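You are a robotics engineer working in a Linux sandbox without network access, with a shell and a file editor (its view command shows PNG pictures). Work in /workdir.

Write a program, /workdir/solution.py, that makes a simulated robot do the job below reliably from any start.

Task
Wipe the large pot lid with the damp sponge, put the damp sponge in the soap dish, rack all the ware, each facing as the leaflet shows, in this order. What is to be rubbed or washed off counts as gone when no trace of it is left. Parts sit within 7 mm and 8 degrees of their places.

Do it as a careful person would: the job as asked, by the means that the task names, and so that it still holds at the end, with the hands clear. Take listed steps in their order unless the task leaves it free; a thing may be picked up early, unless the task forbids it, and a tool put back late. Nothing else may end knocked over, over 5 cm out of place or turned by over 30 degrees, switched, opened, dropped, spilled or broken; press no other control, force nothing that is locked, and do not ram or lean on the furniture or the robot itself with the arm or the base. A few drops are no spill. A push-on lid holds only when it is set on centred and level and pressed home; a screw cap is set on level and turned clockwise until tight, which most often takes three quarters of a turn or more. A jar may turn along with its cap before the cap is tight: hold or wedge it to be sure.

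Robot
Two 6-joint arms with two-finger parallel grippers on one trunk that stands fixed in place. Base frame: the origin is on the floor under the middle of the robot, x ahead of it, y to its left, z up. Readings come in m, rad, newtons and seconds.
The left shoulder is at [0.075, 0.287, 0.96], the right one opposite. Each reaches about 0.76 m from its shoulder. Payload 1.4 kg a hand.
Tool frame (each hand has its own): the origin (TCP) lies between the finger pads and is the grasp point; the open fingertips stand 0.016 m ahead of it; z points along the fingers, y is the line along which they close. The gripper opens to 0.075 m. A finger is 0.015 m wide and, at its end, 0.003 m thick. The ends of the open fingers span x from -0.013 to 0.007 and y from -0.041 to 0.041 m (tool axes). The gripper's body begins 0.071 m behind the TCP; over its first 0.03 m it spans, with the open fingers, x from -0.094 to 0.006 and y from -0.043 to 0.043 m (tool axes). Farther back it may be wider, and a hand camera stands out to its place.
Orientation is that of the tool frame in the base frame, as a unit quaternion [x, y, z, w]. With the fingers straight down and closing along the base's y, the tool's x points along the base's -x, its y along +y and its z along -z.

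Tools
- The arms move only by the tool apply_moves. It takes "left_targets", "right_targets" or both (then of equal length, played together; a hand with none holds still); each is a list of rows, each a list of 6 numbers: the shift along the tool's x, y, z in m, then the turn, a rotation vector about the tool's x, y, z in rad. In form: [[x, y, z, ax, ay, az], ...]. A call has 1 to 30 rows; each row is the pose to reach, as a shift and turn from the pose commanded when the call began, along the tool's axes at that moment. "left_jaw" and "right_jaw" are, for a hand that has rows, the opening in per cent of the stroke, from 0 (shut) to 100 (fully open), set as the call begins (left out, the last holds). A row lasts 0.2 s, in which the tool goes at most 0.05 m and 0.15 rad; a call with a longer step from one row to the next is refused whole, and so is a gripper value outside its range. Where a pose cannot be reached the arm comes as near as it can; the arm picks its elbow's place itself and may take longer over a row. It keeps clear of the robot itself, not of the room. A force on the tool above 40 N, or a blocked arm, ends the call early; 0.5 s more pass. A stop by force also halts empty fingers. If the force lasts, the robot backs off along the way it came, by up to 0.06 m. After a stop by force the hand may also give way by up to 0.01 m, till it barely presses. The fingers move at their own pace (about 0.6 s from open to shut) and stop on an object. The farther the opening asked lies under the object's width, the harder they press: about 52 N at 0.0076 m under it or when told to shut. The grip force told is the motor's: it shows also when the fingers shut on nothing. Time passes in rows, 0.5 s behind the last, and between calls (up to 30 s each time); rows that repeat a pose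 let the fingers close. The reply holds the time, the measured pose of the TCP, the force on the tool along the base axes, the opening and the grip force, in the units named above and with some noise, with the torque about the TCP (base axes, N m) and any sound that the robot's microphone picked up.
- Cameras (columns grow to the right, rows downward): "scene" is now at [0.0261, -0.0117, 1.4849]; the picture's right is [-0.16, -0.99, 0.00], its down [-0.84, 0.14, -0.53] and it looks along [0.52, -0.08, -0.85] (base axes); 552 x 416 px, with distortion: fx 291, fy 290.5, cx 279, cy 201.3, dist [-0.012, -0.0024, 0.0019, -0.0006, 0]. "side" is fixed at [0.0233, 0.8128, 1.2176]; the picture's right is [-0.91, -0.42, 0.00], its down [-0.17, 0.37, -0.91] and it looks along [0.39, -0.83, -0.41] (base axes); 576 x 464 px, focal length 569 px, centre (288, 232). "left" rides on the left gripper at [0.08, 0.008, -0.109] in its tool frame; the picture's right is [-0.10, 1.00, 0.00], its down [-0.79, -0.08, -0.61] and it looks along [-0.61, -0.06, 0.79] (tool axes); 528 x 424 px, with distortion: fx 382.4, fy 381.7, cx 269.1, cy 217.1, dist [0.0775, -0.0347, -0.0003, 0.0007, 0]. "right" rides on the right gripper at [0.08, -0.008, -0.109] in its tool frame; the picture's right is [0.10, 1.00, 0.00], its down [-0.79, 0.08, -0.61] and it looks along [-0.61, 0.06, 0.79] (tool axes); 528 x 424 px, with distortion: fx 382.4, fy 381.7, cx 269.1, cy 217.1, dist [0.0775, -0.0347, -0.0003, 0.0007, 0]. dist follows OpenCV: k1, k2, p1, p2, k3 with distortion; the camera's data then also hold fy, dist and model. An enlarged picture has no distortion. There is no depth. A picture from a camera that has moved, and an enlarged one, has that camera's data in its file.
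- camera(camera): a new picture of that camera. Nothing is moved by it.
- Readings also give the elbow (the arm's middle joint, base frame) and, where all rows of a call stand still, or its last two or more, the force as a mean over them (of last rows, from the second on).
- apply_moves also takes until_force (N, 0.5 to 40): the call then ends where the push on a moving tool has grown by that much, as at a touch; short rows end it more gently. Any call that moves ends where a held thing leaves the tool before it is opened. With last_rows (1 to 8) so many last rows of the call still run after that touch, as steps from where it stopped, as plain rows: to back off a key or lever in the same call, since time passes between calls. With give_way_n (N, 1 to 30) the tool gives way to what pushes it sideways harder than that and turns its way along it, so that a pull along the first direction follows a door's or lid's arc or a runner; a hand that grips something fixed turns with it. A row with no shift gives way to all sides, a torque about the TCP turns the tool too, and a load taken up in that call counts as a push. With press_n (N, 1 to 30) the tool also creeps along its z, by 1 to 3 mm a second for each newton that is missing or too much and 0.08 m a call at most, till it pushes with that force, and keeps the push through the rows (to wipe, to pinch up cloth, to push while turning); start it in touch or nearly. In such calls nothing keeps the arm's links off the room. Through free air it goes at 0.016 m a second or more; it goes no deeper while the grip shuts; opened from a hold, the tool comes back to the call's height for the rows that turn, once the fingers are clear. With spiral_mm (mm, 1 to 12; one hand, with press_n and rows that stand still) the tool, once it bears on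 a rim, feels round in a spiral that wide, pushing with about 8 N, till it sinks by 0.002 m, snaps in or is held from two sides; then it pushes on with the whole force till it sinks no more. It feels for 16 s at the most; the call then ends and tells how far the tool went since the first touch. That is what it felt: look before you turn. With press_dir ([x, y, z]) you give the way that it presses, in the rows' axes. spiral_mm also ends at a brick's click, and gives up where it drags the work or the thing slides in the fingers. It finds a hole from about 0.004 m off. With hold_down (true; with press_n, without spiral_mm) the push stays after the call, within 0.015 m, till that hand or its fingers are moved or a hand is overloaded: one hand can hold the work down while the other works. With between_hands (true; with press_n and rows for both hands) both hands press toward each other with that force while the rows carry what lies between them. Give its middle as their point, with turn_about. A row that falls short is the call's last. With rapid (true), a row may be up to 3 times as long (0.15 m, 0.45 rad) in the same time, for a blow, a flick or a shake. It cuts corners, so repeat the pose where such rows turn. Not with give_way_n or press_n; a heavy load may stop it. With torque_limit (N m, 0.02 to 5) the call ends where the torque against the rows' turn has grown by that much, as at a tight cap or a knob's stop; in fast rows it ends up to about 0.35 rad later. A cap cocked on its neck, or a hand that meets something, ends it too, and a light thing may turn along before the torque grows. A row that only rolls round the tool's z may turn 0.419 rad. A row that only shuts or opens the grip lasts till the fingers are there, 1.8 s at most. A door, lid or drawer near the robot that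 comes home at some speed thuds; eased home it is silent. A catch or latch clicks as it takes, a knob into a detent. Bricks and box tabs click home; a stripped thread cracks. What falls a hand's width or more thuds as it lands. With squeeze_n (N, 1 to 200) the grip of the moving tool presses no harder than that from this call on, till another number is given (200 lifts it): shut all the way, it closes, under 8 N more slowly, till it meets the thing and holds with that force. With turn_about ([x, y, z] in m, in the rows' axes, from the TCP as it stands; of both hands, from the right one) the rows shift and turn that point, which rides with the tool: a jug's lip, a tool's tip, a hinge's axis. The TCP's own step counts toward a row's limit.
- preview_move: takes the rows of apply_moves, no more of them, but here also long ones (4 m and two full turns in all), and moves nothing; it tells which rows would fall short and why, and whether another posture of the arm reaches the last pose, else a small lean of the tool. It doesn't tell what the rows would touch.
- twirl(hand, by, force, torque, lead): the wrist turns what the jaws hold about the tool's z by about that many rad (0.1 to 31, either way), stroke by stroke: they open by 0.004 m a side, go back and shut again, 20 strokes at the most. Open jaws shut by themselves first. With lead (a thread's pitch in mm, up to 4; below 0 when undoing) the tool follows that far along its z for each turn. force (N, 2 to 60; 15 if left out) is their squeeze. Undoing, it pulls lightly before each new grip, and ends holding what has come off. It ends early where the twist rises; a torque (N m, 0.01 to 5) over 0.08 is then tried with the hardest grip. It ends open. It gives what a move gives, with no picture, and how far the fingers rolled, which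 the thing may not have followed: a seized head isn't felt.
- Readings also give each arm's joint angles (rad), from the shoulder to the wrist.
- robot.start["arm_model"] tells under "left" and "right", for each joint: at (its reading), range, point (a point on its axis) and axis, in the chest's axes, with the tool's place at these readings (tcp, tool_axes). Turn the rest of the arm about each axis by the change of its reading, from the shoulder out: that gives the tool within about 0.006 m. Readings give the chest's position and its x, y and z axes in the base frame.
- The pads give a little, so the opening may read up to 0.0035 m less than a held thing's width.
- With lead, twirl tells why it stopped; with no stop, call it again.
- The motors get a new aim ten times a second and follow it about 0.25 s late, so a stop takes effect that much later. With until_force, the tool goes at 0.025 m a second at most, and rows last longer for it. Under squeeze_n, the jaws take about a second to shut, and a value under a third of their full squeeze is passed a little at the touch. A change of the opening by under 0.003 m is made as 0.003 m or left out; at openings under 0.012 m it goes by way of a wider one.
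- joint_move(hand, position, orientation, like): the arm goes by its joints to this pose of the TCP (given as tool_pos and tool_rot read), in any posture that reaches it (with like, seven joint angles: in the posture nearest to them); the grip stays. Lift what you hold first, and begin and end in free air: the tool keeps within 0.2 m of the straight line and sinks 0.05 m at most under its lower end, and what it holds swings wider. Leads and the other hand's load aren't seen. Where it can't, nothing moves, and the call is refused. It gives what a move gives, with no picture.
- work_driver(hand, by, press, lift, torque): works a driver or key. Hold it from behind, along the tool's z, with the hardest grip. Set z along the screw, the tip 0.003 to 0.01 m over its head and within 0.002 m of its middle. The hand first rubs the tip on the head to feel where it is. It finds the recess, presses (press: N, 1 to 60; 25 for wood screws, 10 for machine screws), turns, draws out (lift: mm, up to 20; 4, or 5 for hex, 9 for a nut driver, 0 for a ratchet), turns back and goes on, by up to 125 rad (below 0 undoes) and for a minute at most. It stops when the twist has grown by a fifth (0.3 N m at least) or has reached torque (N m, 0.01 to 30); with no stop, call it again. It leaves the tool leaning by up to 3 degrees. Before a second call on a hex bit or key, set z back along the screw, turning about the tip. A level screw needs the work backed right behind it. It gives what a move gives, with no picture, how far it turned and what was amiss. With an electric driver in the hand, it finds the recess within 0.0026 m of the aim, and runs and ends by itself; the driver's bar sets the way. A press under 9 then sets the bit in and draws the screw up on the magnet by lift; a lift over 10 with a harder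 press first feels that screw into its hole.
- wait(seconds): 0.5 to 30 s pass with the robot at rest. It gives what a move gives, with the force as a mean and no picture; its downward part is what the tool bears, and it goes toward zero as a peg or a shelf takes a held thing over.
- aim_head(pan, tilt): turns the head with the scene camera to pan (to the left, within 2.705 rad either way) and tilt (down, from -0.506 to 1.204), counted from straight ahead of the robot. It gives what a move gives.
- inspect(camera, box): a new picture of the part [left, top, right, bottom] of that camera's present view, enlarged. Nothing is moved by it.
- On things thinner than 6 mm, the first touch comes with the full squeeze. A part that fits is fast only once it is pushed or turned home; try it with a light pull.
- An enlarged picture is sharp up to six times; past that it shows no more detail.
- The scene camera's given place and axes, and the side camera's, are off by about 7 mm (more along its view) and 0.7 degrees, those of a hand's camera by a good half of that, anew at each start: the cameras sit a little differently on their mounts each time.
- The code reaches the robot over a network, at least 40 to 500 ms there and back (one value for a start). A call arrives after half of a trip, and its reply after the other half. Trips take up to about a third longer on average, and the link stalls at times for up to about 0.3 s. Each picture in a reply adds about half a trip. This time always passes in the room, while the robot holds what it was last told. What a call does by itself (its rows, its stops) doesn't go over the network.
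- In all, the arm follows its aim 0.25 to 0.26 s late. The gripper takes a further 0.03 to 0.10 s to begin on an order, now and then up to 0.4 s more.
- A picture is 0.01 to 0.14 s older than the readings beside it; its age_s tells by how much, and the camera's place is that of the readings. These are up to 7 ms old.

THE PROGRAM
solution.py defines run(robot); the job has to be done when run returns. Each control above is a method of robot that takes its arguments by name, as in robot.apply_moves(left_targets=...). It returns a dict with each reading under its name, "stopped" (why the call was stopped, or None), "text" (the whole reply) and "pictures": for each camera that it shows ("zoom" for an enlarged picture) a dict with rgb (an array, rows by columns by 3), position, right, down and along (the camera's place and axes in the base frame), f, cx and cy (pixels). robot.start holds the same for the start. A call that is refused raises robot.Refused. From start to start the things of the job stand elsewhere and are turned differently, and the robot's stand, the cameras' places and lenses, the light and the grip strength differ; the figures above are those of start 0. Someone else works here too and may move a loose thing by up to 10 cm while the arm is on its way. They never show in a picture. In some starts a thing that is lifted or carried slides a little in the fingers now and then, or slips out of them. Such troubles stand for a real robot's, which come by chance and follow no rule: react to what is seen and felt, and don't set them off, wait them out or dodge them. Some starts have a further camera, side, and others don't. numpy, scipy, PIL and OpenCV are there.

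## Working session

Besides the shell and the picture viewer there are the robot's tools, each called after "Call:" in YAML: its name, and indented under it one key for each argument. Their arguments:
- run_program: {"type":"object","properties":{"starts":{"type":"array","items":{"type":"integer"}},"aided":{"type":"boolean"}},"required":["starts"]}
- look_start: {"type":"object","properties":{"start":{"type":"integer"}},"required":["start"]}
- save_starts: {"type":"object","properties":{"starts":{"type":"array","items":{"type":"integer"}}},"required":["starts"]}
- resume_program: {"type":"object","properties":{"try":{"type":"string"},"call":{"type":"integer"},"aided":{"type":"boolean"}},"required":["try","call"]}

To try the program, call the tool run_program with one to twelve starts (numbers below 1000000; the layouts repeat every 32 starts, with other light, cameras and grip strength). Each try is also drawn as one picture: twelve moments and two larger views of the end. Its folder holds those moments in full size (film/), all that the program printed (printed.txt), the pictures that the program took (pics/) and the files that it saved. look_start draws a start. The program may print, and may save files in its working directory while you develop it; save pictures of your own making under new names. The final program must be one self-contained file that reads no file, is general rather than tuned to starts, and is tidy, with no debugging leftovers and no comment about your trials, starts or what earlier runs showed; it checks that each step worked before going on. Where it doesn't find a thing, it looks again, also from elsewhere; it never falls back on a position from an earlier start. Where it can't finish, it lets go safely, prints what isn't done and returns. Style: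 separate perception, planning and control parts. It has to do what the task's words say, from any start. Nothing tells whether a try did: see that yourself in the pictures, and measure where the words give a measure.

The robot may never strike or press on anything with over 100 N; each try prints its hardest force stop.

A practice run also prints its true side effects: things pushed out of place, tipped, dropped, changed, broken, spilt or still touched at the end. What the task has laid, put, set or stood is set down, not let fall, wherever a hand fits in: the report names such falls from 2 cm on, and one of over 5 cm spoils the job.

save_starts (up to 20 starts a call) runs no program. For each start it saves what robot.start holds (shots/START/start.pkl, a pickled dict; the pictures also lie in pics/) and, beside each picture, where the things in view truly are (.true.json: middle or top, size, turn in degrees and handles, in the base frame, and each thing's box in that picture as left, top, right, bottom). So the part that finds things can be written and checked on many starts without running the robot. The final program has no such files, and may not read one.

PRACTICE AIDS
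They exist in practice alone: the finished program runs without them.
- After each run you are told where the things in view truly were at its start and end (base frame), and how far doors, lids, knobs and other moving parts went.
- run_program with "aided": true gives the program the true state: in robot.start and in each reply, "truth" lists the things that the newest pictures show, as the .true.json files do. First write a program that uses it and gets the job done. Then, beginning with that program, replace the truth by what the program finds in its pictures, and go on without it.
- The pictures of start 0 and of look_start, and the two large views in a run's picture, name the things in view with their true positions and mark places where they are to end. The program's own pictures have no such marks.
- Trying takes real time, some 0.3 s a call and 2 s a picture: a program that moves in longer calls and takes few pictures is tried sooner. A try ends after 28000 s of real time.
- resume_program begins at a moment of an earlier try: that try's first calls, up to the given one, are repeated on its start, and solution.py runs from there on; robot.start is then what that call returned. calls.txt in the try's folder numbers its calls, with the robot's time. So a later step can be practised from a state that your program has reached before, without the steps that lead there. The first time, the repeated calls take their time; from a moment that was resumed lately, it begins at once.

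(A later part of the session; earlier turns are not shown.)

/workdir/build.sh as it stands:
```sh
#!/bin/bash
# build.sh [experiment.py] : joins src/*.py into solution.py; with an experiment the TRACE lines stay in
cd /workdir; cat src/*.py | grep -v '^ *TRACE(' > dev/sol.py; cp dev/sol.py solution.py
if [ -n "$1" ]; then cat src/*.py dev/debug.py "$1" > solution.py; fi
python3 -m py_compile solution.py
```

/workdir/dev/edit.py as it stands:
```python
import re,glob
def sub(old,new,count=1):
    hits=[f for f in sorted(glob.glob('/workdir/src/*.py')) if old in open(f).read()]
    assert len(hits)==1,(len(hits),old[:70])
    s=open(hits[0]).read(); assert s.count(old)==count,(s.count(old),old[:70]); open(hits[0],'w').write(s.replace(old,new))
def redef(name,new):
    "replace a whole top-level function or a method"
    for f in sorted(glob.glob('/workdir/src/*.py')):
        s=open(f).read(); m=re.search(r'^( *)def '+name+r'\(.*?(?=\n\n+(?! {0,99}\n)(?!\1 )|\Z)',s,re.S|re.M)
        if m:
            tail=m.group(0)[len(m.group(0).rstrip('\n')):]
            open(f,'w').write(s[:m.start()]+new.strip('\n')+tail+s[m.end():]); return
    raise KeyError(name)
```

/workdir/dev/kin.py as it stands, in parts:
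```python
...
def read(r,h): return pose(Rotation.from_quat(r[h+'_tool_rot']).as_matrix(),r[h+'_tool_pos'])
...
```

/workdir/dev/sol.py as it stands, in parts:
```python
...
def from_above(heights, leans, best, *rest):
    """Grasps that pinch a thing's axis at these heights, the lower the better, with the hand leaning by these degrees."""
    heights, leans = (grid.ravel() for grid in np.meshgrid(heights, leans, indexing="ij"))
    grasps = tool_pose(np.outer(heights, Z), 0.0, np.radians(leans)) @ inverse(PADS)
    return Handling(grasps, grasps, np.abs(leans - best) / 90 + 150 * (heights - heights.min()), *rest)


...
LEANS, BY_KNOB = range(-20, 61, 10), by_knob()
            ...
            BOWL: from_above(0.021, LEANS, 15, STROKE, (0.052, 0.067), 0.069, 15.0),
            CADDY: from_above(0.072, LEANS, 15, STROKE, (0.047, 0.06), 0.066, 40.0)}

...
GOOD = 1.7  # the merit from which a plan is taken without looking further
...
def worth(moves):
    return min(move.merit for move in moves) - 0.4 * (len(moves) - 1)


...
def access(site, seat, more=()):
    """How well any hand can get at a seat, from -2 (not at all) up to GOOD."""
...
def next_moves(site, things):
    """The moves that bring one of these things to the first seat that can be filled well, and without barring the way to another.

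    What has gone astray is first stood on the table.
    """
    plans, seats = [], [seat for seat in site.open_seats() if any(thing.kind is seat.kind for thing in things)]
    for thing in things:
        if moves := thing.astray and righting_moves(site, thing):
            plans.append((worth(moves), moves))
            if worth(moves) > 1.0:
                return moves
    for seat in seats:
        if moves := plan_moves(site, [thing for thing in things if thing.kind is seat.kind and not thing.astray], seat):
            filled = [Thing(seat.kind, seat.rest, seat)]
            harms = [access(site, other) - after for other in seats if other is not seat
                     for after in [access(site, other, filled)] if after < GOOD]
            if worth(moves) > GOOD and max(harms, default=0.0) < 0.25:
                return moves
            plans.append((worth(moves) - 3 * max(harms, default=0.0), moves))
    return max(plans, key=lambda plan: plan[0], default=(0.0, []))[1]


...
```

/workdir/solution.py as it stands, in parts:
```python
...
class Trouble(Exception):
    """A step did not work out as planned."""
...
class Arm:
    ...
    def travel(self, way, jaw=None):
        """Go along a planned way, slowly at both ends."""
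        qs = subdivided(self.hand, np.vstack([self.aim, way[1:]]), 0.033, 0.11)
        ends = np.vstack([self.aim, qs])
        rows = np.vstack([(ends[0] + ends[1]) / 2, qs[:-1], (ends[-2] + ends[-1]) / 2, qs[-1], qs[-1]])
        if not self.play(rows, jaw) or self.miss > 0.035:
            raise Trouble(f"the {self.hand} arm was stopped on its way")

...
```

```bash
cd /workdir/dev && export OMP_NUM_THREADS=1 && cat > e1.py <<'E'
from edit import *
sub('CADDY: from_above(0.072, LEANS, 15,','CADDY: from_above(0.072, (*LEANS, 55, 65), 15,')
sub('''            if worth(moves) > GOOD and max(harms, default=0.0) < 0.25:
                return moves
            plans.append((worth(moves) - 3 * max(harms, default=0.0), moves))
''','''            if worth(moves) > GOOD and max(harms, default=0.0) < 0.15:
                return moves
            gain_by_waiting = max(access(site, seat) - worth(moves), 0.0)
            plans.append((GOOD - gain_by_waiting - 3 * max(harms, default=0.0), moves))
''')
E
python3 e1.py && cd .. && ./build.sh && cd dev && cat dry.py && (timeout 570 python3 dry.py all $(seq 0 15) > o1.txt 2>&1 & timeout 570 python3 dry.py all $(seq 16 31) > o2.txt 2>&1; wait); cut -c1-260 o1.txt o2.txt
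```

```text
# dry run of the planning for whole layouts
from off import *
def ap(m,o):
    if m is None: o.append('NONE');raise Trouble('none')
    o.append('%s%s:%s%.1f'%(m.thing.kind.name.replace('large ','L').replace('small ','S')[:4],'' if m.seat.racked else '>',m.hand[0],m.merit)+('/%d'%lean_of(m.hold) if m.thing.kind in LIDS else ''))
    m.thing.at=m.seat.at;m.thing.seat=m.seat if m.seat.racked else None
mode=sys.argv[1]
for s in [int(x) for x in sys.argv[2:]] or range(32):
    w=world(s);site=w.site;o=[];t0=time.time()
    lid,sp,dish=site.the(LARGE_LID),site.the(SPONGE),site.the(DISH)
    try:
        plan=plan_wipe(site);o.append('W%.1f@%d,%d/%d/%d'%(plan.merit,*(100*plan.at[:2,3]),np.degrees(heading(plan.at)),lean_of(plan.hold)))
        if covers(plan.at,sp): ap(move_aside(site,sp,plan),o)
        if norm(gap(plan.at,lid.at)[:2])>0.001: ap(direct_move(site,lid,seat_on_table(LARGE_LID,plan.at)),o)
        m=grip_for_wiping(site,sp,plan)
        if m is None or m.merit<GOOD:
            for x in plan_moves(site,[sp],seat_on_dome(lid,heading(plan.at))) or [None]: ap(x,o)
            m=grip_for_wiping(site,sp,plan)
        o.append('grip%.1f'%(m.merit if m else -9))
        d=ways_to_seat(site.planner(plan.wiper,(sp,)),seat_in_dish(dish),plan.hold[None])[0][0]
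        if d<GOOD:
            sp.at=seat_on_dome(lid,heading(plan.at)).at;o.append('rest')
            for x in plan_moves(site,[sp],seat_in_dish(dish)) or [None]: ap(x,o)
        else: o.append('dish%.1f'%d)
    except Trouble as e: o.append('!!'+str(e))
    sp.at=seat_in_dish(dish).at;o.append('(%.0fs)'%(time.time()-t0))
    if mode=='all':
        def shove(d):
            h,*wy=way_to_shove(site,d);o.append('SHOVE%.0f,%.0f%s/%d'%(d.slide*1000,d.y*1000,h[0],lean_of(wy[0])))
            site.move_drainer(site.drainer@replace(d,slide=np.clip(d.slide,-.045,.045)).effect);o.append('[%d,%d,%d]'%(*(1000*site.drainer[:2,3]),np.degrees(heading(site.drainer))))
        while d:=plan_pull(site):
            if ware:=in_the_way(site,d):
                m=move_clear_of(site,d,ware[0]);ap(m,o);o.append('%d,%d'%tuple(100*m.seat.at[:2,3]))
            else: shove(d)
        o.append('(%.0fs)'%(time.time()-t0))
        for _ in range(30):
            moves=next_moves(site,[t for k in WARE for t in site.loose(k)])
            if not moves: break
            ap(moves[0],o)
        try:
            while site.drainer_is_displaced(): shove(plan_push(site))
        except Trouble as e: o.append(str(e)+str(plan_push(site)))
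        o.append('LEFT %s'%[x.kind.name for x in site.open_seats()] if site.open_seats() else 'ok')
    print(s,' '.join(o),'%.0fs'%(time.time()-t0),flush=True)
0 W2.7@37,21/-105/30 Llid>:l3.0/35 grip2.8 rest spon>:r1.6 (1s) (2s) Llid:l2.5/39 Slid:l2.2/39 plat:l2.2 tumb:r2.8 tumb:r2.8 tumb:r2.7 bowl:r2.7 bowl:r2.3 plat:r2.2 plat:r2.2 bowl:r2.0 cutl:r2.6 ok 36s
1 W2.0@41,27/-105/30 spon>:l2.2 Llid>:l2.6/0 spon>:l2.2 grip1.9 rest spon>:l1.7 (2s) (2s) Llid:l2.5/39 tumb:l2.5 tumb:r2.6 tumb:r2.6 bowl:r2.7 cutl:r1.8 bowl:r2.3 bowl:r2.0 Slid>:l2.0/52 Slid:l2.3/39 plat:l1.8 plat:r2.1 plat:r2.2 ok 26s
2 W2.6@36,31/-105/30 Llid>:l3.0/35 grip2.8 rest spon>:l1.6 (1s) (2s) Llid:l3.0/39 tumb:l2.6 tumb:r2.7 tumb:r2.7 bowl:r2.7 bowl:r2.3 bowl:r2.0 cutl:r2.1 Slid>:l2.1/45 Slid:l2.3/39 plat:l2.1 plat:r2.2 plat:r2.2 ok 24s
3 W2.0@37,33/-105/30 Llid>:l3.0/35 spon>:l2.0 grip1.6 rest spon>:l1.6 (1s) (2s) Llid:l3.0/39 tumb:l2.7 tumb:r2.7 tumb:r2.7 bowl:r2.7 bowl:r2.3 bowl:r2.0 cutl:r2.1 Slid>:l1.9/58 Slid:l2.3/39 plat:l2.1 plat:r2.1 plat:r2.1 ok 24s
4 W3.0@38,19/-105/30 grip2.8 rest spon>:r1.6 (1s) (2s) Llid:l2.8/39 Slid:l2.2/39 plat:l2.2 tumb:r2.8 tumb:r2.8 tumb:r2.8 bowl:r2.7 plat:r2.1 plat:r2.2 bowl:r2.3 bowl:r2.0 cutl:r2.7 ok 45s
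5 W2.7@37,24/-90/30 Llid>:l3.0/35 grip2.1 rest spon>:l1.5 (1s) (1s) Llid:l2.7/39 Slid>:l2.2/35 Slid:l2.3/39 plat:l2.1 tumb:r2.7 tumb:r2.7 tumb:r2.7 bowl:r2.7 bowl:r2.3 plat:r2.2 plat:r2.2 bowl:r2.0 cutl:r2.6 ok 22s
6 W2.0@39,28/-105/30 spon>:l2.3 Llid>:l3.0/35 spon>:l2.2 grip1.9 rest spon>:l1.7 (2s) Llid>:l3.0/35 37,32 SHOVE-38,75l/12 [623,40,13] (12s) Llid:l3.0/39 Slid:l2.2/39 plat:l2.2 plat:r2.0 plat:r1.8 tumb:r2.6 tumb:r2.6 bowl:r2.6 cutl:r1.8 tumb:r2.2 bowl:r2.3 bowl
7 W2.6@38,29/-105/30 Llid>:l3.0/35 grip2.8 rest spon>:l1.6 (1s) (2s) Llid:l3.0/39 tumb:r2.7 tumb:r2.7 tumb:r2.8 bowl:r2.7 bowl:r2.3 bowl:r2.0 cutl:r2.6 Slid>:l1.9/58 Slid:l2.3/39 plat:l2.1 plat:r2.2 plat:r2.1 ok 27s
8 W2.9@36,31/-105/30 spon>:l2.2 grip1.9 rest spon>:l1.6 (2s) (2s) Llid:l3.0/39 Slid:l2.3/39 plat:l2.1 tumb:r2.8 tumb:r2.8 tumb:r2.9 bowl:r2.7 plat:r2.2 plat>:r2.1 plat:l2.2 bowl:r2.3 bowl:r2.0 cutl:r2.7 ok 31s
9 W2.6@32,27/-105/30 Llid>:l3.0/35 grip2.8 rest spon>:r2.0 spon>:r1.9 (2s) (2s) Llid:l3.0/39 Slid>:l2.1/45 Slid:l2.3/39 plat:l2.2 tumb:r2.8 tumb:r2.8 tumb:r2.8 bowl:r2.7 bowl:r2.3 bowl:r2.0 plat:r2.0 plat:r2.2 cutl:r2.7 ok 32s
10 W2.7@36,22/-105/30 Llid>:l3.0/35 grip2.4 rest spon>:r1.6 (1s) (2s) Llid:l2.8/39 Slid>:l2.1/45 Slid:l2.3/39 plat:l2.2 tumb:r2.7 tumb:r2.8 tumb:r2.8 bowl:r2.7 plat:r2.1 plat:r1.8 bowl:r2.3 bowl:r2.0 cutl:r2.6 ok 21s
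11 W2.6@37,30/-105/30 Llid>:l3.0/35 spon>:l2.1 grip1.9 rest spon>:l1.6 (1s) (1s) Llid:l2.8/39 Slid>:l2.1/45 Slid:l2.3/39 plat:l2.1 tumb:r2.6 tumb:r2.7 tumb:r2.7 bowl:r2.7 plat>:r2.1 plat:r2.2 plat:r2.2 bowl:r2.3 bowl:r2.0 cutl:r2.1 ok 23s
12 W2.6@39,29/-105/30 Llid>:l3.0/35 spon>:l2.0 grip1.9 rest spon>:l1.7 (1s) SHOVE-31,75l/18 [655,-6,4] (4s) Llid:l2.7/39 tumb:r2.6 tumb:r2.6 tumb:r2.6 bowl:r2.7 bowl:r2.1 cutl:r1.7 bowl:r2.0 Slid>:l2.0/52 Slid:l2.3/39 plat:l2.1 plat:r2.0 plat:r2.2 ok 27s
13 W2.6@35,31/-105/30 Llid>:l3.0/35 grip2.8 rest spon>:l1.6 (1s) (2s) Llid:l3.0/39 Slid>:l2.1/45 Slid:l2.3/39 plat:l2.2 plat:r2.1 tumb:r2.8 tumb:r2.8 tumb:r2.8 bowl:r2.6 plat>:r2.1 plat:l2.2 bowl:r2.3 bowl:r2.0 cutl:r2.7 ok 14s
14 W2.7@36,25/-90/30 Llid>:l2.9/30 grip2.8 rest spon>:l1.6 (1s) (2s) Llid:l2.2/39 Slid>:l2.1/45 Slid:l2.2/39 plat>:l2.1 plat:r2.1 tumb:r2.7 tumb:r2.7 tumb:r2.7 bowl:r2.7 plat:r2.2 plat:r2.2 bowl:r2.3 bowl:r2.0 cutl:r2.6 ok 22s
15 W2.1@36,24/-90/30 spon>:r1.7 Llid>:l3.0/35 grip2.8 rest spon>:r1.5 (1s) (2s) Llid:l3.0/39 Slid>:l2.6/30 Slid:l2.3/39 plat:l2.2 tumb:l2.6 tumb:r2.7 tumb:r2.7 bowl:r2.7 plat:r2.1 plat:r2.2 bowl:r2.3 bowl:r2.0 cutl:r2.3 ok 21s
16 W2.6@41,26/-105/30 Llid>:l3.0/35 spon>:l2.2 grip1.9 rest spon>:l1.4 (1s) SHOVE-38,120l/30 [653,-115,7] (6s) Llid:l2.3/39 tumb:r2.6 tumb:r2.6 tumb:r2.5 bowl:r2.7 bowl:r2.3 bowl:r2.0 cutl:r2.1 Slid>:l2.1/45 Slid:r2.0/39 plat:l2.2 plat:r2.1 plat:r2.2 ok 31s
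17 W2.6@40,27/-105/30 Llid>:l3.0/35 grip2.8 rest spon>:l1.6 (1s) (2s) Llid:l2.8/39 Slid:l2.2/39 plat:l2.1 tumb:r2.7 tumb:r2.7 tumb:r2.7 bowl:r2.7 plat>:r2.1 plat:l2.2 plat:r2.2 bowl:r2.3 bowl:r2.0 cutl:r2.6 ok 32s
18 W2.3@37,32/-105/30 Llid>:l3.0/35 grip2.8 rest spon>:l1.7 (1s) tumb>:r2.9 32,-43 tumb>:l2.9 32,16 SHOVE94,120r/6 [614,-17,177] SHOVE49,168r/0 [570,-9,163] (33s) plat:r1.9 Llid:r1.1/98 Slid>:l2.2/35 Slid:r-0.0/98 plat>:l2.1 plat:r2.1 bowl>:r2.8 plat:r1.8 bowl
19 W2.6@33,27/-105/30 Llid>:l3.0/35 grip2.8 rest spon>:l1.5 (1s) (2s) Llid:l3.0/39 Slid:l2.2/39 plat:l2.2 tumb:r2.8 tumb:r2.8 tumb:r2.9 bowl:r2.7 bowl:r2.3 bowl:r2.0 plat:r2.0 plat:r2.2 cutl:r2.7 ok 27s
20 W2.6@33,34/-105/30 Llid>:l3.0/35 spon>:l2.0 grip1.9 rest spon>:l1.5 (1s) (2s) Llid:l3.0/39 Slid>:l2.2/35 Slid:l2.3/39 plat:l2.2 tumb:l2.7 tumb:r2.7 tumb:r2.7 bowl:r2.7 plat:r2.2 plat>:r2.1 plat:l2.2 bowl:r2.3 bowl:r2.0 cutl:r2.6 ok 27s
21 W2.1@40,19/-105/30 spon>:l2.3 Llid>:l3.0/35 spon>:l2.2 grip1.9 rest spon>:r1.6 (2s) SHOVE-31,75l/18 [666,19,2] (7s) Llid:l2.5/39 Slid>:l2.1/45 Slid:l2.3/39 plat:l1.8 plat:r2.1 plat>:r2.1 plat:r2.2 tumb:r2.5 cutl:r1.5 tumb:r2.6 tumb:r2.6 bowl:r2.6 bowl:r2.3 
22 W2.1@31,30/-90/30 spon>:l2.3 Llid>:l3.0/35 spon>:l2.2 grip1.9 rest spon>:l1.5 (3s) (3s) Llid:l3.0/39 Slid>:l2.1/45 Slid:l2.3/39 plat:l2.2 tumb:r2.7 tumb:r2.7 tumb:r2.7 bowl:r2.7 plat:r2.1 plat:r2.2 bowl:r2.3 bowl:r2.0 cutl:r2.6 ok 37s
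23 W2.6@39,29/-105/30 Llid>:l3.0/35 grip2.5 rest spon>:l1.7 (1s) SHOVE-10,120l/6 [643,13,0] (3s) Llid:l2.8/39 Slid>:l2.2/35 Slid:l2.3/39 plat:l1.9 plat>:r2.1 plat:r2.2 plat>:r2.1 plat:r2.2 tumb:r2.6 tumb:r2.6 tumb:r2.7 bowl:r2.6 bowl:r2.3 bowl:r2.0 cutl:r1.9 o
24 W2.0@38,29/-105/30 spon>:l2.3 Llid>:l2.9/25 spon>:l2.2 grip1.9 rest spon>:l1.7 (1s) (2s) Llid:l3.0/39 Slid>:l2.1/45 Slid:l2.3/39 plat:l2.1 tumb:r2.7 tumb:r2.7 tumb:r2.7 bowl:r2.7 bowl:r2.3 plat:r2.2 plat:r2.2 bowl:r2.0 cutl:r2.6 ok 24s
25 W2.4@37,31/-105/30 Llid>:l3.0/35 grip2.8 rest spon>:l1.7 (1s) (1s) Llid:l3.0/39 Slid>:l2.2/35 Slid:l2.3/39 plat:l2.1 plat:r1.9 tumb:r2.7 tumb:r2.7 tumb:r2.7 bowl:r2.6 bowl:r2.3 plat>:r2.1 plat:l2.2 bowl:r2.0 cutl:r2.6 ok 12s
26 W2.7@36,26/-90/30 Llid>:l3.0/35 grip2.8 rest spon>:r1.5 (2s) (2s) Llid:l2.8/39 Slid:l2.2/39 plat:l2.1 tumb:r2.7 tumb:r2.7 tumb:r2.7 bowl:r2.7 plat:r2.1 plat:r2.2 bowl:r2.3 bowl:r2.0 cutl:r2.6 ok 29s
27 W2.0@32,33/-105/30 spon>:l2.3 Llid>:l2.6/0 spon>:l2.2 grip1.9 rest spon>:l1.7 (1s) (2s) Llid:l3.0/39 Slid>:l2.1/45 Slid:l2.3/39 plat:l2.2 tumb:l2.8 tumb:r2.8 tumb:r2.8 bowl:r2.7 bowl:r2.3 plat:r2.2 plat:r1.8 bowl:r2.0 cutl:r2.7 ok 26s
28 W2.9@38,20/-120/30 spon>:l2.2 grip1.9 rest spon>:l1.6 (2s) (2s) Llid:l3.0/39 Slid>:l2.1/45 Slid:l2.3/39 plat:l2.2 plat:r1.7 tumb:r2.9 tumb:r2.9 tumb:r2.9 bowl:r2.6 plat:r1.9 bowl:r2.3 bowl:r2.0 cutl:r2.8 ok 7s
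29 W2.3@41,28/-105/30 Llid>:l3.0/35 spon>:l2.1 grip1.9 rest spon>:l1.6 (1s) (1s) Llid:l2.2/39 tumb:r2.6 tumb:r2.6 tumb:r2.6 bowl:r2.7 bowl:r2.3 bowl:r2.0 cutl:r2.1 Slid>:l1.9/58 Slid:l2.3/39 plat:l1.9 plat:r2.1 plat:r2.2 ok 22s
30 W2.6@37,30/-105/30 Llid>:l3.0/35 grip2.8 rest spon>:l1.7 (1s) (2s) Llid:l2.4/39 Slid>:l2.1/45 Slid:l2.3/39 plat:l1.7 plat>:r2.1 plat:r2.2 plat>:r2.1 plat:r2.2 tumb:r2.7 tumb:r2.7 tumb:r2.7 bowl:r2.6 bowl:r2.3 bowl:r2.0 cutl:r2.6 ok 7s
31 W2.7@37,24/-90/30 Llid>:l3.0/35 grip2.0 rest spon>:l1.5 (1s) (1s) Llid:l2.2/39 Slid>:l2.2/35 Slid:l2.2/39 plat:l1.9 plat:r2.0 plat:r2.1 tumb:r2.7 tumb:r2.7 tumb:r2.7 bowl:r2.6 bowl:r2.3 bowl:r2.0 cutl:r2.4 ok 5s
```

```bash
cd /workdir && grep -c LEFT dev/o1.txt dev/o2.txt; sed -n 1,45p src/00_geometry.py; cat src/80_workplace.py; grep -n -i -E 'TRACE|debug|trial|layout|start [0-9]|todo|open\(|imwrite|pickle' solution.py | cut -c1-160
```

```text
dev/o1.txt:0
dev/o2.txt:0
"""Wipe the large pot lid, put the sponge in the soap dish and load the dish drainer.

Parts: geometry, models of the things, perception, kinematics and calibration,
planning, control, and the job itself.  The world frame is the robot's base frame
as the scene camera sees it, lowered so that the table top is z = 0.
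"""
from copy import copy
from dataclasses import dataclass, replace
from functools import cache, cached_property, reduce

import cv2
import numpy as np
from scipy.spatial.transform import Rotation

# ======================================================================================
# Geometry
# ======================================================================================

X, Y, Z = np.eye(3)
HANDS = ("left", "right")


class Trouble(Exception):
    """A step did not work out as planned."""


def pose(rotation=None, position=(0.0, 0.0, 0.0)):
    """Homogeneous transforms; both arguments may be stacks."""
    rotation = np.eye(3) if rotation is None else np.asarray(rotation, float)
    position = np.asarray(position, float)
    out = np.zeros(np.broadcast_shapes(rotation.shape[:-2], position.shape[:-1]) + (4, 4))
    out[..., :3, :3], out[..., :3, 3], out[..., 3, 3] = rotation, position, 1.0
    return out


def shift(x, y, z):
    return pose(None, np.stack(np.broadcast_arrays(x, y, z), -1))


def matrix(rotvec):
    rotvec = np.asarray(rotvec, float)
    return Rotation.from_rotvec(rotvec.reshape(-1, 3)).as_matrix().reshape(rotvec.shape + (3,))


def rotvec(rotation):
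# ======================================================================================
# Control: moving among the things, and keeping track of them
# ======================================================================================

TABLE_HEIGHT = 0.742
PARKED = {"left": tool_pose((0.2, 0.55, 0.24), 1.0), "right": tool_pose((0.17, -0.58, 0.24), -1.1)}


class Workplace:
    """Keeps the site up to date and brings the arms to poses in it."""

    def __init__(self, robot):
        self.robot, self.scene = robot, None
        self.lost = []  # the kind of each thing that has been looked for in vain
        self.orderly = None  # the last view from above in which nothing was seen astray
        self.refuted = []  # poses at which a hand's camera has not found what seemed to lie there
        self.arms = {hand: Arm(robot, hand, shift(0.0, 0.0, -TABLE_HEIGHT)) for hand in HANDS}
        self.site = Site({hand: arm.calibration for hand, arm in self.arms.items()})

    # ----- moves

    def planner(self, hand):
        """A planner that also knows the other arm as it stands, and what that holds."""
        other = self.arms[HANDS[1 - HANDS.index(hand)]]
        planner = self.site.planner(hand, [arm.held for arm in self.arms.values()],
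                                    [Thing(other.held.kind, other.at @ other.in_hand)] if other.held else [])
        planner.solids += arm_solids(other.calibration, other.q, other.opening)
        return planner

    def go(self, hand, T, jaw=None):
        """Travel to a tool pose, clear of everything."""
        arm, planner = self.arms[hand], self.planner(hand)
        body = hand_points(arm.opening if arm.held else max(arm.opening, jaw or 0.0))
        if arm.held:
            body = np.vstack([body] + [carried(arm.in_hand, solid.hull()) for solid in arm.held.kind.solids])
        arm.anchor()
        if planner.ease(T) < -0.1 or planner.room(T, body) < -0.004:
            raise Trouble(f"the {hand} hand cannot get there")
        arm.travel(planner.route(arm.aim, arm.calibration.joints(T)[0], body), jaw)

    def park(self, *hands):
        for hand in hands or sorted(HANDS, key=lambda hand: -self.arms[hand].at[2, 3]):
            if not self.arms[hand].held and norm(gap(self.arms[hand].at, PARKED[hand])[:3]) > 0.05:
                self.go(hand, PARKED[hand])

    # ----- the scene camera

    def enlarged(self, box):
        view = View(self.robot.inspect(camera="scene", box=box)["pictures"]["zoom"])
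        view.at = self.scene.at @ inverse(self.scene.told) @ view.told
        return view

    def overhead(self, area):
        """A sharp view of an area, joined from enlarged pictures of the scene camera."""
        return overhead_view([self.enlarged(box) for box in zoom_boxes(self.scene, area, 4)], area)

    def around(self, point):
        """An enlarged picture of the scene camera about a point, with the arms masked out."""
        view = self.enlarged(zoom_boxes(self.scene, point + circle(0.07), 4)[0])
        for arm in self.arms.values():
            view.hide([solid.hull() for solid in arm_solids(arm.calibration, arm.q, arm.opening)])
        return view

    def find_drainer(self):
        """Fix the world frame on the drainer."""
        self.scene = View(self.robot.camera(camera="scene")["pictures"]["scene"])
        site, found = self.site, locate_drainer(self.scene)
        if found is None:
            raise Trouble("the drainer is not in sight")
        level = shift(0.0, 0.0, -found[2, 3])
        self.scene.at = level @ self.scene.told
        view = self.overhead(carried(level @ found, corners((-0.16, 0.16), (-0.24, 0.24), (0.0, 0.07))))
        upright = shift(*found[:2, 3], 0.0) @ spin(Z, heading(found))
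        fit = fit_pose([view], drainer_edges, inverse(level @ found) @ view.at, inverse(upright) @ view.at,
                       (0.02, 0.015), (6, 4, 3, 2, 2, 2), True)
        found = inverse(level) @ view.at @ inverse(fit.at)
        site.drainer = shift(*found[:2, 3], 0.0) @ spin(Z, heading(found))
        self.scene.at = site.drainer @ inverse(found) @ self.scene.told
        site.home, site.front, site.seats = site.drainer, table_front(self.scene, site.drainer), seats_in(site.drainer)
        for arm in self.arms.values():
            arm.calibration.base = shift(0.0, 0.0, -found[2, 3])

    def search(self, view):
        """Add the missing things that a picture shows.

        The large lid's x is turned to its stain.  In the dish the sponge lies higher, and its foot is lost in shade.
        """
        site, view = self.site, view.without(self.site.racked_parts(), 1)
        for thing in find_things(view, site.drainer, site.things):
            site.things.append(thing)
            if thing.kind is LARGE_LID:
                stain = find_stain(view, thing)
                thing.at, site.stain_seen = thing.at @ spin(Z, stain or 0.0), stain is not None
        if site.sponge_is_in_dish():
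            place = site.the(SPONGE).at[:3, 3]
            place[:] = *view.on_level(view.project(place)[0], DISH.height / 2)[:2], DISH_FLOOR

    def look_around(self):
        """Search the table from above with the hands' cameras until nothing is missing."""
        for hand in HANDS:
            for x, y in ((0.05, 0.42), (-0.2, 0.45), (-0.24, 0.15)):
                planner = self.planner(hand)
                tools = viewpoints(planner, [self.site.middle + [x, -SIDE[hand] * y, 0.0]], 0.045)
                if len(tools) and missing_from(self.site.things):
                    self.go(hand, loftiest(planner, tools), STROKE)
                    view = self.arms[hand].look()
                    self.search(view)
                    TRACE("survey", view, True)
            self.park(hand)

    def search_strays(self, view, expected):
        """Look, where the table has changed, for fallen things: those newly missing, or found far from where they were expected."""
        site = self.site
        spots = site.middle + corners(np.arange(-0.38, 0.26, 0.025), np.arange(-0.66, 0.66, 0.025), (0.0,))
        moved = [thing for thing in site.things
                 if not thing.seat and not any(old.kind is thing.kind and not old.astray and alike(old.at, thing.at) for old in expected)]
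        missing = missing_from(site.things + [Thing(kind, None) for kind in self.lost])
        for kind, found in [(thing.kind, thing) for thing in moved] + [(kind, None) for kind in missing]:
            others = [thing for thing in site.things if thing is not found]
            relief = Relief([carried(site.drainer, part) for part in DRAINER_WHITE + DRAINER_DARK]
                            + [solid.hull() for thing in others for solid in thing.solids])
            bare = view.without([part for thing in others if thing.kind in (kind, *CUPS) for part in thing.parts], 3)
            for thing in others:
                erase_edges(bare, thing)
            score, at = find_stray(bare, self.orderly, kind, relief, spots, self.refuted)
            TRACE("stray", bare, kind, None, score, at, found)
            if score > (edge_scores([bare], thing_edges(kind), found.at)[0] + 0.05 if found else 0.45):
                site.things = others + [Thing(kind, at, astray=at[2, 2] < 0.997 or at[2, 3] > 0.004)]

    def survey(self, just_racked=None):
        """Find anew the drainer and all that is not in it, and see whether the thing just racked is in its seat."""
        self.park()
        site, expected = self.site, self.site.things
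        view = self.overhead(site.middle + corners((-0.42, 0.26), (-0.7, 0.7), (0.0, 0.09)))
        site.move_drainer(sight_drainer_from_above(view, site.drainer, site.racked_parts()))
        doubtful = just_racked if just_racked and not is_seated(view, just_racked.seat, site.things) else None
        site.things = [thing for thing in site.things if thing.seat and thing is not doubtful]
        self.search(view)
        for seat in site.open_seats():
            if seat.kind in missing_from(site.things) and self.orderly and is_seated(view, seat, site.things, 0.55):
                site.things.append(Thing(seat.kind, seat.rest, seat))
        if self.orderly:
            self.search_strays(view.without(site.racked_parts(), 1), expected)
        TRACE("survey", view, not doubtful)
        if not any(thing.astray for thing in site.things):
            self.orderly = view
        if all(arm.calibration.mount_fit for arm in self.arms.values()):
            if missing_from(site.things) not in ([], self.lost):
                self.look_around()
            if doubtful and doubtful.kind in missing_from(site.things):
                site.things.append(replace(doubtful, askew=True))
            self.lost = missing_from(site.things)

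    # ----- the hands' cameras

    def sight(self, hand, view, search):
        """Improve an arm's calibration by a picture that shows the drainer."""
        arm, expected = self.arms[hand], inverse(self.site.drainer) @ view.at
        fit = sight_drainer(view, expected, search and len(arm.calibration.sightings) < 2) or search and sight_drainer(view, expected, True)
        TRACE("sighted", arm, view, fit)
        if fit:
            arm.calibration.add(arm.q, fit, self.site.drainer)

    def calibrate(self, hand):
        arm, views, visited = self.arms[hand], [], []
        while len(arm.calibration.sightings) < 7 or not arm.calibration.mount_fit:
            if len(views) > 16:
                raise Trouble(f"the {hand} camera does not make out the drainer")
            self.go(hand, looking_pose(self.planner(hand), self.site.drainer, visited), STROKE)
            visited.append(arm.q)
            views.append(arm.look())
            self.sight(hand, views[-1], True)
            if len(views) > 3 and not arm.calibration.mount_fit:
                arm.calibration.mount_fit = sight_fingers(views, arm.opening, arm.calibration.nominal_mount)
                arm.calibration.solve()
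        self.park(hand)


1696:        trial, cost = copy(site), 0.0
1698:            trial.drainer = site.drainer @ pull.effect
1701:        trial.things, merit = [], -cost - 1.5 * trial.drainer_is_displaced()
1702:        filled = [Thing(seat.kind, seat.rest, seat) for seat in seats_in(trial.drainer)]
1705:                lack = GOOD - access(trial, thing.seat, filled[:min(k, len(SLOTS))])
```

```bash
cd /workdir && sed -i 's/\btrial\b/after/g' src/65_strategy.py && cd dev && python3 - <<'E'
from edit import *
sub('''raise Trouble(f"the {self.hand} arm was stopped on its way")''','''raise Trouble(f"the {self.hand} arm did not get to its goal, {str(self.stopped or 'it fell short').split(';')[0]}")''')
E
cd .. && ./build.sh && python3 dev/lint.py; grep -n -A18 '^def plan_pull' solution.py | cut -c1-150; python3 -c "import ast;ast.parse(open('solution.py').read())"; wc -l solution.py; cp -r src dev/src_055; cp solution.py dev/clean_055.py
```

```text
1692:def plan_pull(site):
1693-    """The pull, if any, that brings all seats well within reach.  It costs merit if it has to be undone, or if ware is in its way."""
1694-    slides, best, chosen = np.arange(0.115 - norm(gap(site.drainer, site.home)[:3]), 0.005, -0.007)[::-1], -np.inf, None
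1695-    for pull in [None] + [Shove(y, site.near_end * slide) for slide in slides for y in (0.075, 0.12, 0.168)]:
1696-        after, cost = copy(site), 0.0
1697-        if pull:
1698-            after.drainer = site.drainer @ pull.effect
1699-            cost = 0.2 + 6 * abs(pull.slide) + 2 * abs(heading(pull.effect)) if way_to_shove(site, pull) else np.inf
1700-            cost += sum(1.0 if thing.kind in WARE else np.inf for thing in in_the_way(site, pull))
1701-        after.things, merit = [], -cost - 1.5 * after.drainer_is_displaced()
1702-        filled = [Thing(seat.kind, seat.rest, seat) for seat in seats_in(after.drainer)]
1703-        for k, thing in enumerate(filled):
1704-            if merit > best:
1705-                lack = GOOD - access(after, thing.seat, filled[:min(k, len(SLOTS))])
1706-                merit -= lack + 2 * lack ** 2
1707-        if merit > best:
1708-            best, chosen = merit, pull
1709-    return chosen
1710-
2561 solution.py
```

Call:
run_program:
  starts: [213,242,160,161,162,163,164,165,167,168,172,176]

```text
start 213: the program ran to its end; ended at 1819 s after 1166 calls; force stops 0; side effects: none; picture: runs/055_start213/film.png
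truly, at the start (base frame, m): 
truly, at the end (base frame, m): damp sponge middle [0.437, 0.024, 0.76]; large pot lid middle [0.796, 0.126, 0.84], turned -138.0 degrees; soap dish top [0.438, 0.025, 0.744], turned -91.0 degrees; dish drainer middle [0.693, 0.012, 0.773], turned -94.0 degrees; small pot lid middle [0.736, 0.129, 0.826], turned 127.0 degrees; steel snack plate middle [0.684, 0.133, 0.827], turned -109.0 degrees; steel snack plate middle [0.585, 0.14, 0.827], turned -91.0 degrees; steel snack plate middle [0.635, 0.137, 0.827], turned -97.0 degrees; steel tea tumbler middle [0.683, -0.166, 0.799], turned 120.0 degrees; steel tea tumbler middle [0.685, -0.086, 0.799], turned 98.0 degrees; steel tea tumbler middle [0.69, -0.01, 0.799], turned 79.0 degrees; steel chutney bowl middle [0.596, -0.081, 0.774], turned 84.0 degrees; steel chutney bowl middle [0.597, -0.003, 0.774], turned -155.0 degrees; steel chutney bowl middle [0.589, -0.161, 0.774], turned 118.0 degrees; cutlery cup middle [0.778, -0.092, 0.801], turned 85.0 degrees
Trouble: the small lid is not in the fingers.
The job is done.

start 242: the program ran to its end; ended at 2375 s after 1751 calls; force stops 0; side effects: none; picture: runs/055_start242/film.png
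truly, at the start (base frame, m): 
truly, at the end (base frame, m): damp sponge middle [0.362, 0.048, 0.76]; large pot lid middle [0.519, -0.118, 0.84], turned 92.0 degrees; soap dish top [0.361, 0.044, 0.744], turned -89.0 degrees; dish drainer middle [0.618, -0.001, 0.773], turned 88.0 degrees; small pot lid middle [0.579, -0.12, 0.826], turned 87.0 degrees; steel snack plate middle [0.73, -0.126, 0.827], turned 80.0 degrees; steel snack plate middle [0.681, -0.124, 0.827], turned 73.0 degrees; steel snack plate middle [0.631, -0.122, 0.827], turned -84.0 degrees; steel tea tumbler middle [0.624, 0.099, 0.799], turned 127.0 degrees; steel tea tumbler middle [0.628, 0.176, 0.799], turned 81.0 degrees; steel tea tumbler middle [0.615, 0.02, 0.799], turned 63.0 degrees; steel chutney bowl middle [0.718, 0.168, 0.774], turned 172.0 degrees; steel chutney bowl middle [0.712, 0.092, 0.774], turned -164.0 degrees; steel chutney bowl middle [0.708, 0.015, 0.774], turned -133.0 degrees; cutlery cup middle [0.529, 0.102, 0.801], turned -3.0 degrees
Trouble: the small lid is not in the fingers.
Trouble: the small lid is not in the fingers.
Trouble: the right arm did not get to its goal, stopped in row 10 (right hand): the held thing left the tool.
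The job is done.

start 160: the program ran to its end; ended at 1140 s after 860 calls; force stops 0; side effects: none; picture: runs/055_start160/film.png
truly, at the start (base frame, m): 
truly, at the end (base frame, m): damp sponge middle [0.368, -0.12, 0.76]; large pot lid middle [0.715, -0.02, 0.84], turned -89.0 degrees; soap dish top [0.369, -0.118, 0.744], turned -91.0 degrees; dish drainer middle [0.619, -0.14, 0.773], turned -91.0 degrees; small pot lid middle [0.655, -0.021, 0.826], turned -75.0 degrees; steel snack plate middle [0.603, -0.02, 0.827], turned 98.0 degrees; steel snack plate middle [0.553, -0.019, 0.828], turned -81.0 degrees; steel snack plate middle [0.503, -0.018, 0.827], turned 98.0 degrees; steel tea tumbler middle [0.621, -0.162, 0.799], turned 129.0 degrees; steel tea tumbler middle [0.618, -0.239, 0.799], turned -162.0 degrees; steel tea tumbler middle [0.621, -0.315, 0.799], turned 127.0 degrees; steel chutney bowl middle [0.528, -0.236, 0.774], turned -136.0 degrees; steel chutney bowl middle [0.53, -0.159, 0.774], turned 178.0 degrees; steel chutney bowl middle [0.525, -0.315, 0.774], turned -112.0 degrees; cutlery cup middle [0.711, -0.239, 0.801], turned 179.0 degrees
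Trouble: the plate is not where it was.
Trouble: the cutlery cup is not in the fingers.
The job is done.

start 161: the program ran to its end; ended at 1301 s after 909 calls; force stops 0; side effects: none; picture: runs/055_start161/film.png
truly, at the start (base frame, m): 
truly, at the end (base frame, m): damp sponge middle [0.429, 0.044, 0.76]; large pot lid middle [0.744, 0.12, 0.841], turned 103.0 degrees; soap dish top [0.431, 0.042, 0.744], turned 93.0 degrees; dish drainer middle [0.65, 0.0, 0.773], turned -90.0 degrees; small pot lid middle [0.685, 0.12, 0.826], turned 84.0 degrees; steel snack plate middle [0.633, 0.12, 0.828], turned 90.0 degrees; steel snack plate middle [0.583, 0.12, 0.828], turned 89.0 degrees; steel snack plate middle [0.533, 0.12, 0.827], turned -90.0 degrees; steel tea tumbler middle [0.651, -0.021, 0.799], turned 133.0 degrees; steel tea tumbler middle [0.652, -0.176, 0.799], turned 47.0 degrees; steel tea tumbler middle [0.651, -0.098, 0.799], turned 79.0 degrees; steel chutney bowl middle [0.56, -0.099, 0.774], turned -175.0 degrees; steel chutney bowl middle [0.558, -0.175, 0.774], turned 82.0 degrees; steel chutney bowl middle [0.56, -0.022, 0.774], turned -179.0 degrees; cutlery cup middle [0.741, -0.099, 0.801], turned -65.0 degrees
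Trouble: the fingers do not get round the plate.
The job is done.

start 162: the program ran to its end; ended at 1222 s after 968 calls; force stops 0; side effects: none; picture: runs/055_start162/film.png
truly, at the start (base frame, m): 
truly, at the end (base frame, m): damp sponge middle [0.411, 0.057, 0.76]; large pot lid middle [0.719, 0.129, 0.84], turned 108.0 degrees; soap dish top [0.415, 0.053, 0.744], turned -91.0 degrees; dish drainer middle [0.626, 0.007, 0.773], turned -89.0 degrees; small pot lid middle [0.659, 0.128, 0.826], turned 75.0 degrees; steel snack plate middle [0.607, 0.127, 0.828], turned 103.0 degrees; steel snack plate middle [0.557, 0.126, 0.828], turned -76.0 degrees; steel snack plate middle [0.507, 0.126, 0.827], turned 93.0 degrees; steel tea tumbler middle [0.63, -0.091, 0.799], turned 146.0 degrees; steel tea tumbler middle [0.629, -0.014, 0.799], turned 21.0 degrees; steel tea tumbler middle [0.626, -0.169, 0.799], turned 84.0 degrees; steel chutney bowl middle [0.537, -0.17, 0.774], turned -125.0 degrees; steel chutney bowl middle [0.534, -0.092, 0.774], turned -166.0 degrees; steel chutney bowl middle [0.534, -0.015, 0.774], turned -156.0 degrees; cutlery cup middle [0.72, -0.089, 0.801], turned 148.0 degrees
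Trouble: the left arm did not get to its goal, stopped in row 8 (left hand): the held thing left the tool.
Trouble: the fingers do not get round the plate.
The job is done.

start 163: the program ran to its end; ended at 1312 s after 875 calls; force stops 0; side effects: none; picture: runs/055_start163/film.png
truly, at the start (base frame, m): 
truly, at the end (base frame, m): damp sponge middle [0.387, 0.144, 0.76]; large pot lid middle [0.697, 0.16, 0.841], turned -76.0 degrees; soap dish top [0.387, 0.142, 0.744], turned -90.0 degrees; dish drainer middle [0.605, 0.037, 0.773], turned -89.0 degrees; small pot lid middle [0.637, 0.158, 0.826], turned -9.0 degrees; steel snack plate middle [0.585, 0.157, 0.828], turned -91.0 degrees; steel snack plate middle [0.485, 0.154, 0.827], turned -84.0 degrees; steel snack plate middle [0.535, 0.155, 0.827], turned 49.0 degrees; steel tea tumbler middle [0.606, 0.016, 0.799], turned 62.0 degrees; steel tea tumbler middle [0.611, -0.061, 0.799], turned 135.0 degrees; steel tea tumbler middle [0.61, -0.141, 0.799], turned 145.0 degrees; steel chutney bowl middle [0.519, -0.139, 0.774], turned -53.0 degrees; steel chutney bowl middle [0.516, 0.015, 0.774], turned 31.0 degrees; steel chutney bowl middle [0.517, -0.064, 0.774], turned -150.0 degrees; cutlery cup middle [0.7, -0.059, 0.801], turned -64.0 degrees
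Trouble: the tumbler is not where it was.
The job is done.

start 164: the program ran to its end; ended at 1116 s after 778 calls; force stops 0; side effects: none; picture: runs/055_start164/film.png
truly, at the start (base frame, m): 
truly, at the end (base frame, m): damp sponge middle [0.327, -0.097, 0.76]; large pot lid middle [0.663, -0.036, 0.841], turned -90.0 degrees; soap dish top [0.325, -0.095, 0.744], turned -88.0 degrees; dish drainer middle [0.568, -0.155, 0.773], turned -91.0 degrees; small pot lid middle [0.604, -0.035, 0.826], turned 74.0 degrees; steel snack plate middle [0.555, -0.034, 0.828], turned -93.0 degrees; steel snack plate middle [0.454, -0.034, 0.828], turned -86.0 degrees; steel snack plate middle [0.502, -0.034, 0.827], turned 94.0 degrees; steel tea tumbler middle [0.57, -0.332, 0.799], turned 57.0 degrees; steel tea tumbler middle [0.571, -0.176, 0.799], turned 17.0 degrees; steel tea tumbler middle [0.57, -0.253, 0.799], turned 146.0 degrees; steel chutney bowl middle [0.478, -0.25, 0.774], turned 97.0 degrees; steel chutney bowl middle [0.479, -0.174, 0.774], turned 67.0 degrees; steel chutney bowl middle [0.474, -0.326, 0.774], turned -102.0 degrees; cutlery cup middle [0.66, -0.255, 0.801], turned -161.0 degrees
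Trouble: the left arm did not get to its goal, stopped in row 6 (left hand): the held thing left the tool.
The job is done.

start 165: the program ran to its end; ended at 1392 s after 769 calls; force stops 0; side effects: none; picture: runs/055_start165/film.png
truly, at the start (base frame, m): 
truly, at the end (base frame, m): damp sponge middle [0.384, -0.007, 0.76]; large pot lid middle [0.713, 0.067, 0.841], turned 99.0 degrees; soap dish top [0.383, -0.01, 0.744], turned -90.0 degrees; dish drainer middle [0.615, -0.051, 0.773], turned -92.0 degrees; small pot lid middle [0.653, 0.068, 0.826], turned 85.0 degrees; steel snack plate middle [0.601, 0.07, 0.828], turned -94.0 degrees; steel snack plate middle [0.501, 0.072, 0.827], turned -92.0 degrees; steel snack plate middle [0.551, 0.071, 0.828], turned -93.0 degrees; steel tea tumbler middle [0.615, -0.072, 0.799], turned 78.0 degrees; steel tea tumbler middle [0.613, -0.149, 0.799], turned 167.0 degrees; steel tea tumbler middle [0.612, -0.229, 0.799], turned 121.0 degrees; steel chutney bowl middle [0.518, -0.224, 0.774], turned -49.0 degrees; steel chutney bowl middle [0.522, -0.147, 0.774], turned -145.0 degrees; steel chutney bowl middle [0.525, -0.071, 0.774], turned -169.0 degrees; cutlery cup middle [0.706, -0.152, 0.801], turned -153.0 degrees
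Trouble: the small lid is not where it was.
The job is done.

start 167: the program ran to its end; ended at 1456 s after 950 calls; force stops 0; side effects: none; picture: runs/055_start167/film.png
truly, at the start (base frame, m): 
truly, at the end (base frame, m): damp sponge middle [0.371, 0.02, 0.76]; large pot lid middle [0.691, 0.127, 0.841], turned 35.0 degrees; soap dish top [0.372, 0.018, 0.744], turned -88.0 degrees; dish drainer middle [0.593, 0.009, 0.773], turned -92.0 degrees; small pot lid middle [0.631, 0.128, 0.826], turned -93.0 degrees; steel snack plate middle [0.58, 0.129, 0.827], turned -107.0 degrees; steel snack plate middle [0.53, 0.131, 0.827], turned -96.0 degrees; steel snack plate middle [0.48, 0.132, 0.827], turned -77.0 degrees; steel tea tumbler middle [0.592, -0.011, 0.799], turned 172.0 degrees; steel tea tumbler middle [0.593, -0.09, 0.799], turned 91.0 degrees; steel tea tumbler middle [0.591, -0.166, 0.799], turned 141.0 degrees; steel chutney bowl middle [0.5, -0.086, 0.774], turned -105.0 degrees; steel chutney bowl middle [0.499, -0.163, 0.774], turned 94.0 degrees; steel chutney bowl middle [0.504, -0.01, 0.774], turned 173.0 degrees; cutlery cup middle [0.683, -0.093, 0.801], turned 44.0 degrees
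The job is done.

start 168: the program ran to its end; ended at 1628 s after 934 calls; force stops 0; side effects: none; picture: runs/055_start168/film.png
truly, at the start (base frame, m): 
truly, at the end (base frame, m): damp sponge middle [0.322, 0.01, 0.76]; large pot lid middle [0.699, 0.067, 0.841], turned 121.0 degrees; soap dish top [0.324, 0.012, 0.744], turned 88.0 degrees; dish drainer middle [0.593, -0.043, 0.773], turned -95.0 degrees; small pot lid middle [0.639, 0.073, 0.826], turned 75.0 degrees; steel snack plate middle [0.587, 0.078, 0.827], turned -104.0 degrees; steel snack plate middle [0.488, 0.087, 0.828], turned 73.0 degrees; steel snack plate middle [0.537, 0.082, 0.828], turned -165.0 degrees; steel tea tumbler middle [0.577, -0.219, 0.799], turned 100.0 degrees; steel tea tumbler middle [0.593, -0.066, 0.799], turned 124.0 degrees; steel tea tumbler middle [0.584, -0.143, 0.799], turned 72.0 degrees; steel chutney bowl middle [0.494, -0.132, 0.774], turned 77.0 degrees; steel chutney bowl middle [0.489, -0.21, 0.774], turned 5.0 degrees; steel chutney bowl middle [0.502, -0.057, 0.774], turned -131.0 degrees; cutlery cup middle [0.677, -0.15, 0.801], turned 3.0 degrees
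The job is done.

start 172: the program ran to its end; ended at 1242 s after 974 calls; force stops 0; side effects: none; picture: runs/055_start172/film.png
truly, at the start (base frame, m): 
truly, at the end (base frame, m): damp sponge middle [0.416, -0.002, 0.76]; large pot lid middle [0.755, 0.119, 0.841], turned -87.0 degrees; soap dish top [0.416, -0.004, 0.744], turned -116.0 degrees; dish drainer middle [0.666, -0.004, 0.773], turned -88.0 degrees; small pot lid middle [0.695, 0.117, 0.826], turned 104.0 degrees; steel snack plate middle [0.644, 0.115, 0.827], turned -90.0 degrees; steel snack plate middle [0.594, 0.113, 0.828], turned 110.0 degrees; steel snack plate middle [0.544, 0.111, 0.828], turned 92.0 degrees; steel tea tumbler middle [0.675, -0.18, 0.799], turned 110.0 degrees; steel tea tumbler middle [0.673, -0.103, 0.799], turned 49.0 degrees; steel tea tumbler middle [0.671, -0.026, 0.799], turned 50.0 degrees; steel chutney bowl middle [0.572, -0.03, 0.774], turned 33.0 degrees; steel chutney bowl middle [0.581, -0.179, 0.774], turned 127.0 degrees; steel chutney bowl middle [0.579, -0.104, 0.774], turned 66.0 degrees; cutlery cup middle [0.761, -0.099, 0.801], turned -139.0 degrees
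Trouble: the fingers do not get round the plate.
The job is done.

start 176: the program ran to its end; ended at 1386 s after 984 calls; force stops 0; side effects: none; picture: runs/055_start176/film.png
truly, at the start (base frame, m): 
truly, at the end (base frame, m): damp sponge middle [0.438, -0.068, 0.76]; large pot lid middle [0.743, 0.025, 0.84], turned -86.0 degrees; soap dish top [0.441, -0.067, 0.744], turned -91.0 degrees; dish drainer middle [0.661, -0.103, 0.773], turned -84.0 degrees; small pot lid middle [0.683, 0.02, 0.826], turned 67.0 degrees; steel snack plate middle [0.631, 0.014, 0.828], turned 99.0 degrees; steel snack plate middle [0.532, 0.004, 0.828], turned -82.0 degrees; steel snack plate middle [0.582, 0.009, 0.827], turned -132.0 degrees; steel tea tumbler middle [0.663, -0.124, 0.799], turned 139.0 degrees; steel tea tumbler middle [0.672, -0.201, 0.799], turned -164.0 degrees; steel tea tumbler middle [0.68, -0.277, 0.799], turned 114.0 degrees; steel chutney bowl middle [0.572, -0.134, 0.774], turned -145.0 degrees; steel chutney bowl middle [0.58, -0.208, 0.774], turned 116.0 degrees; steel chutney bowl middle [0.586, -0.289, 0.774], turned -110.0 degrees; cutlery cup middle [0.762, -0.193, 0.801], turned 55.0 degrees
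Trouble: the sponge is not in the fingers.
The job is done.
```

```bash
cd /workdir && cmp solution.py dev/clean_055.py && cmp solution.py runs/055_start160/solution.py && echo same; cat dev/lids.py; python3 dev/lids.py 055; ls -la pics/lids.png; for s in 213 242 160 176; do ls runs/055_start$s/pics 2>/dev/null | wc -l; done
```

```text
same
import sys, glob, os
from PIL import Image, ImageDraw
tiles = []
for run in sorted(glob.glob(f'/workdir/runs/{sys.argv[1]}_*')):
    calls = [(int(l.split()[0]), float(l.split()[1]), l.split()[3]) for l in open(run + '/calls.txt') if l[0].isdigit()]
    pics = [c for c in calls if c[2] in ('camera', 'inspect')]
    ins = [k for k, c in enumerate(pics) if c[2] == 'inspect']
    gaps = [(pics[b][1] - pics[a][1], b) for a, b in zip(ins, ins[1:]) if pics[b][1] > 200]
    after = max(gaps)[1]
    for k in range(after, len(pics) - 1):
        if [p[2] for p in pics[k - 3:k + 1]] == ['camera'] * 3 + ['inspect'] and pics[k + 1][1] - pics[k][1] > 3 and pics[k][0] == pics[k - 1][0] + 1:
            break
    f = sorted((p for p in glob.glob(f'{run}/pics/*.png') if '/000_' not in p), key=lambda p: int(os.path.basename(p).split('_')[0]))[k - 3:]
    im = Image.open(f[0]).convert('RGB').resize((400, 321))
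    ImageDraw.Draw(im).text((4, 4), f'{os.path.basename(run)} {pics[k-3][1]:.0f}s', fill=(255, 0, 0))
    tiles.append(im)
out = Image.new('RGB', (1600, 321 * ((len(tiles) + 3) // 4)))
for k, t in enumerate(tiles):
    out.paste(t, (400 * (k % 4), 321 * (k // 4)))
out.save('/workdir/pics/lids.png')
-rw-r--r-- 1 agent agent 2001984 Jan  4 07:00 pics/lids.png
728
1416
700
744
```

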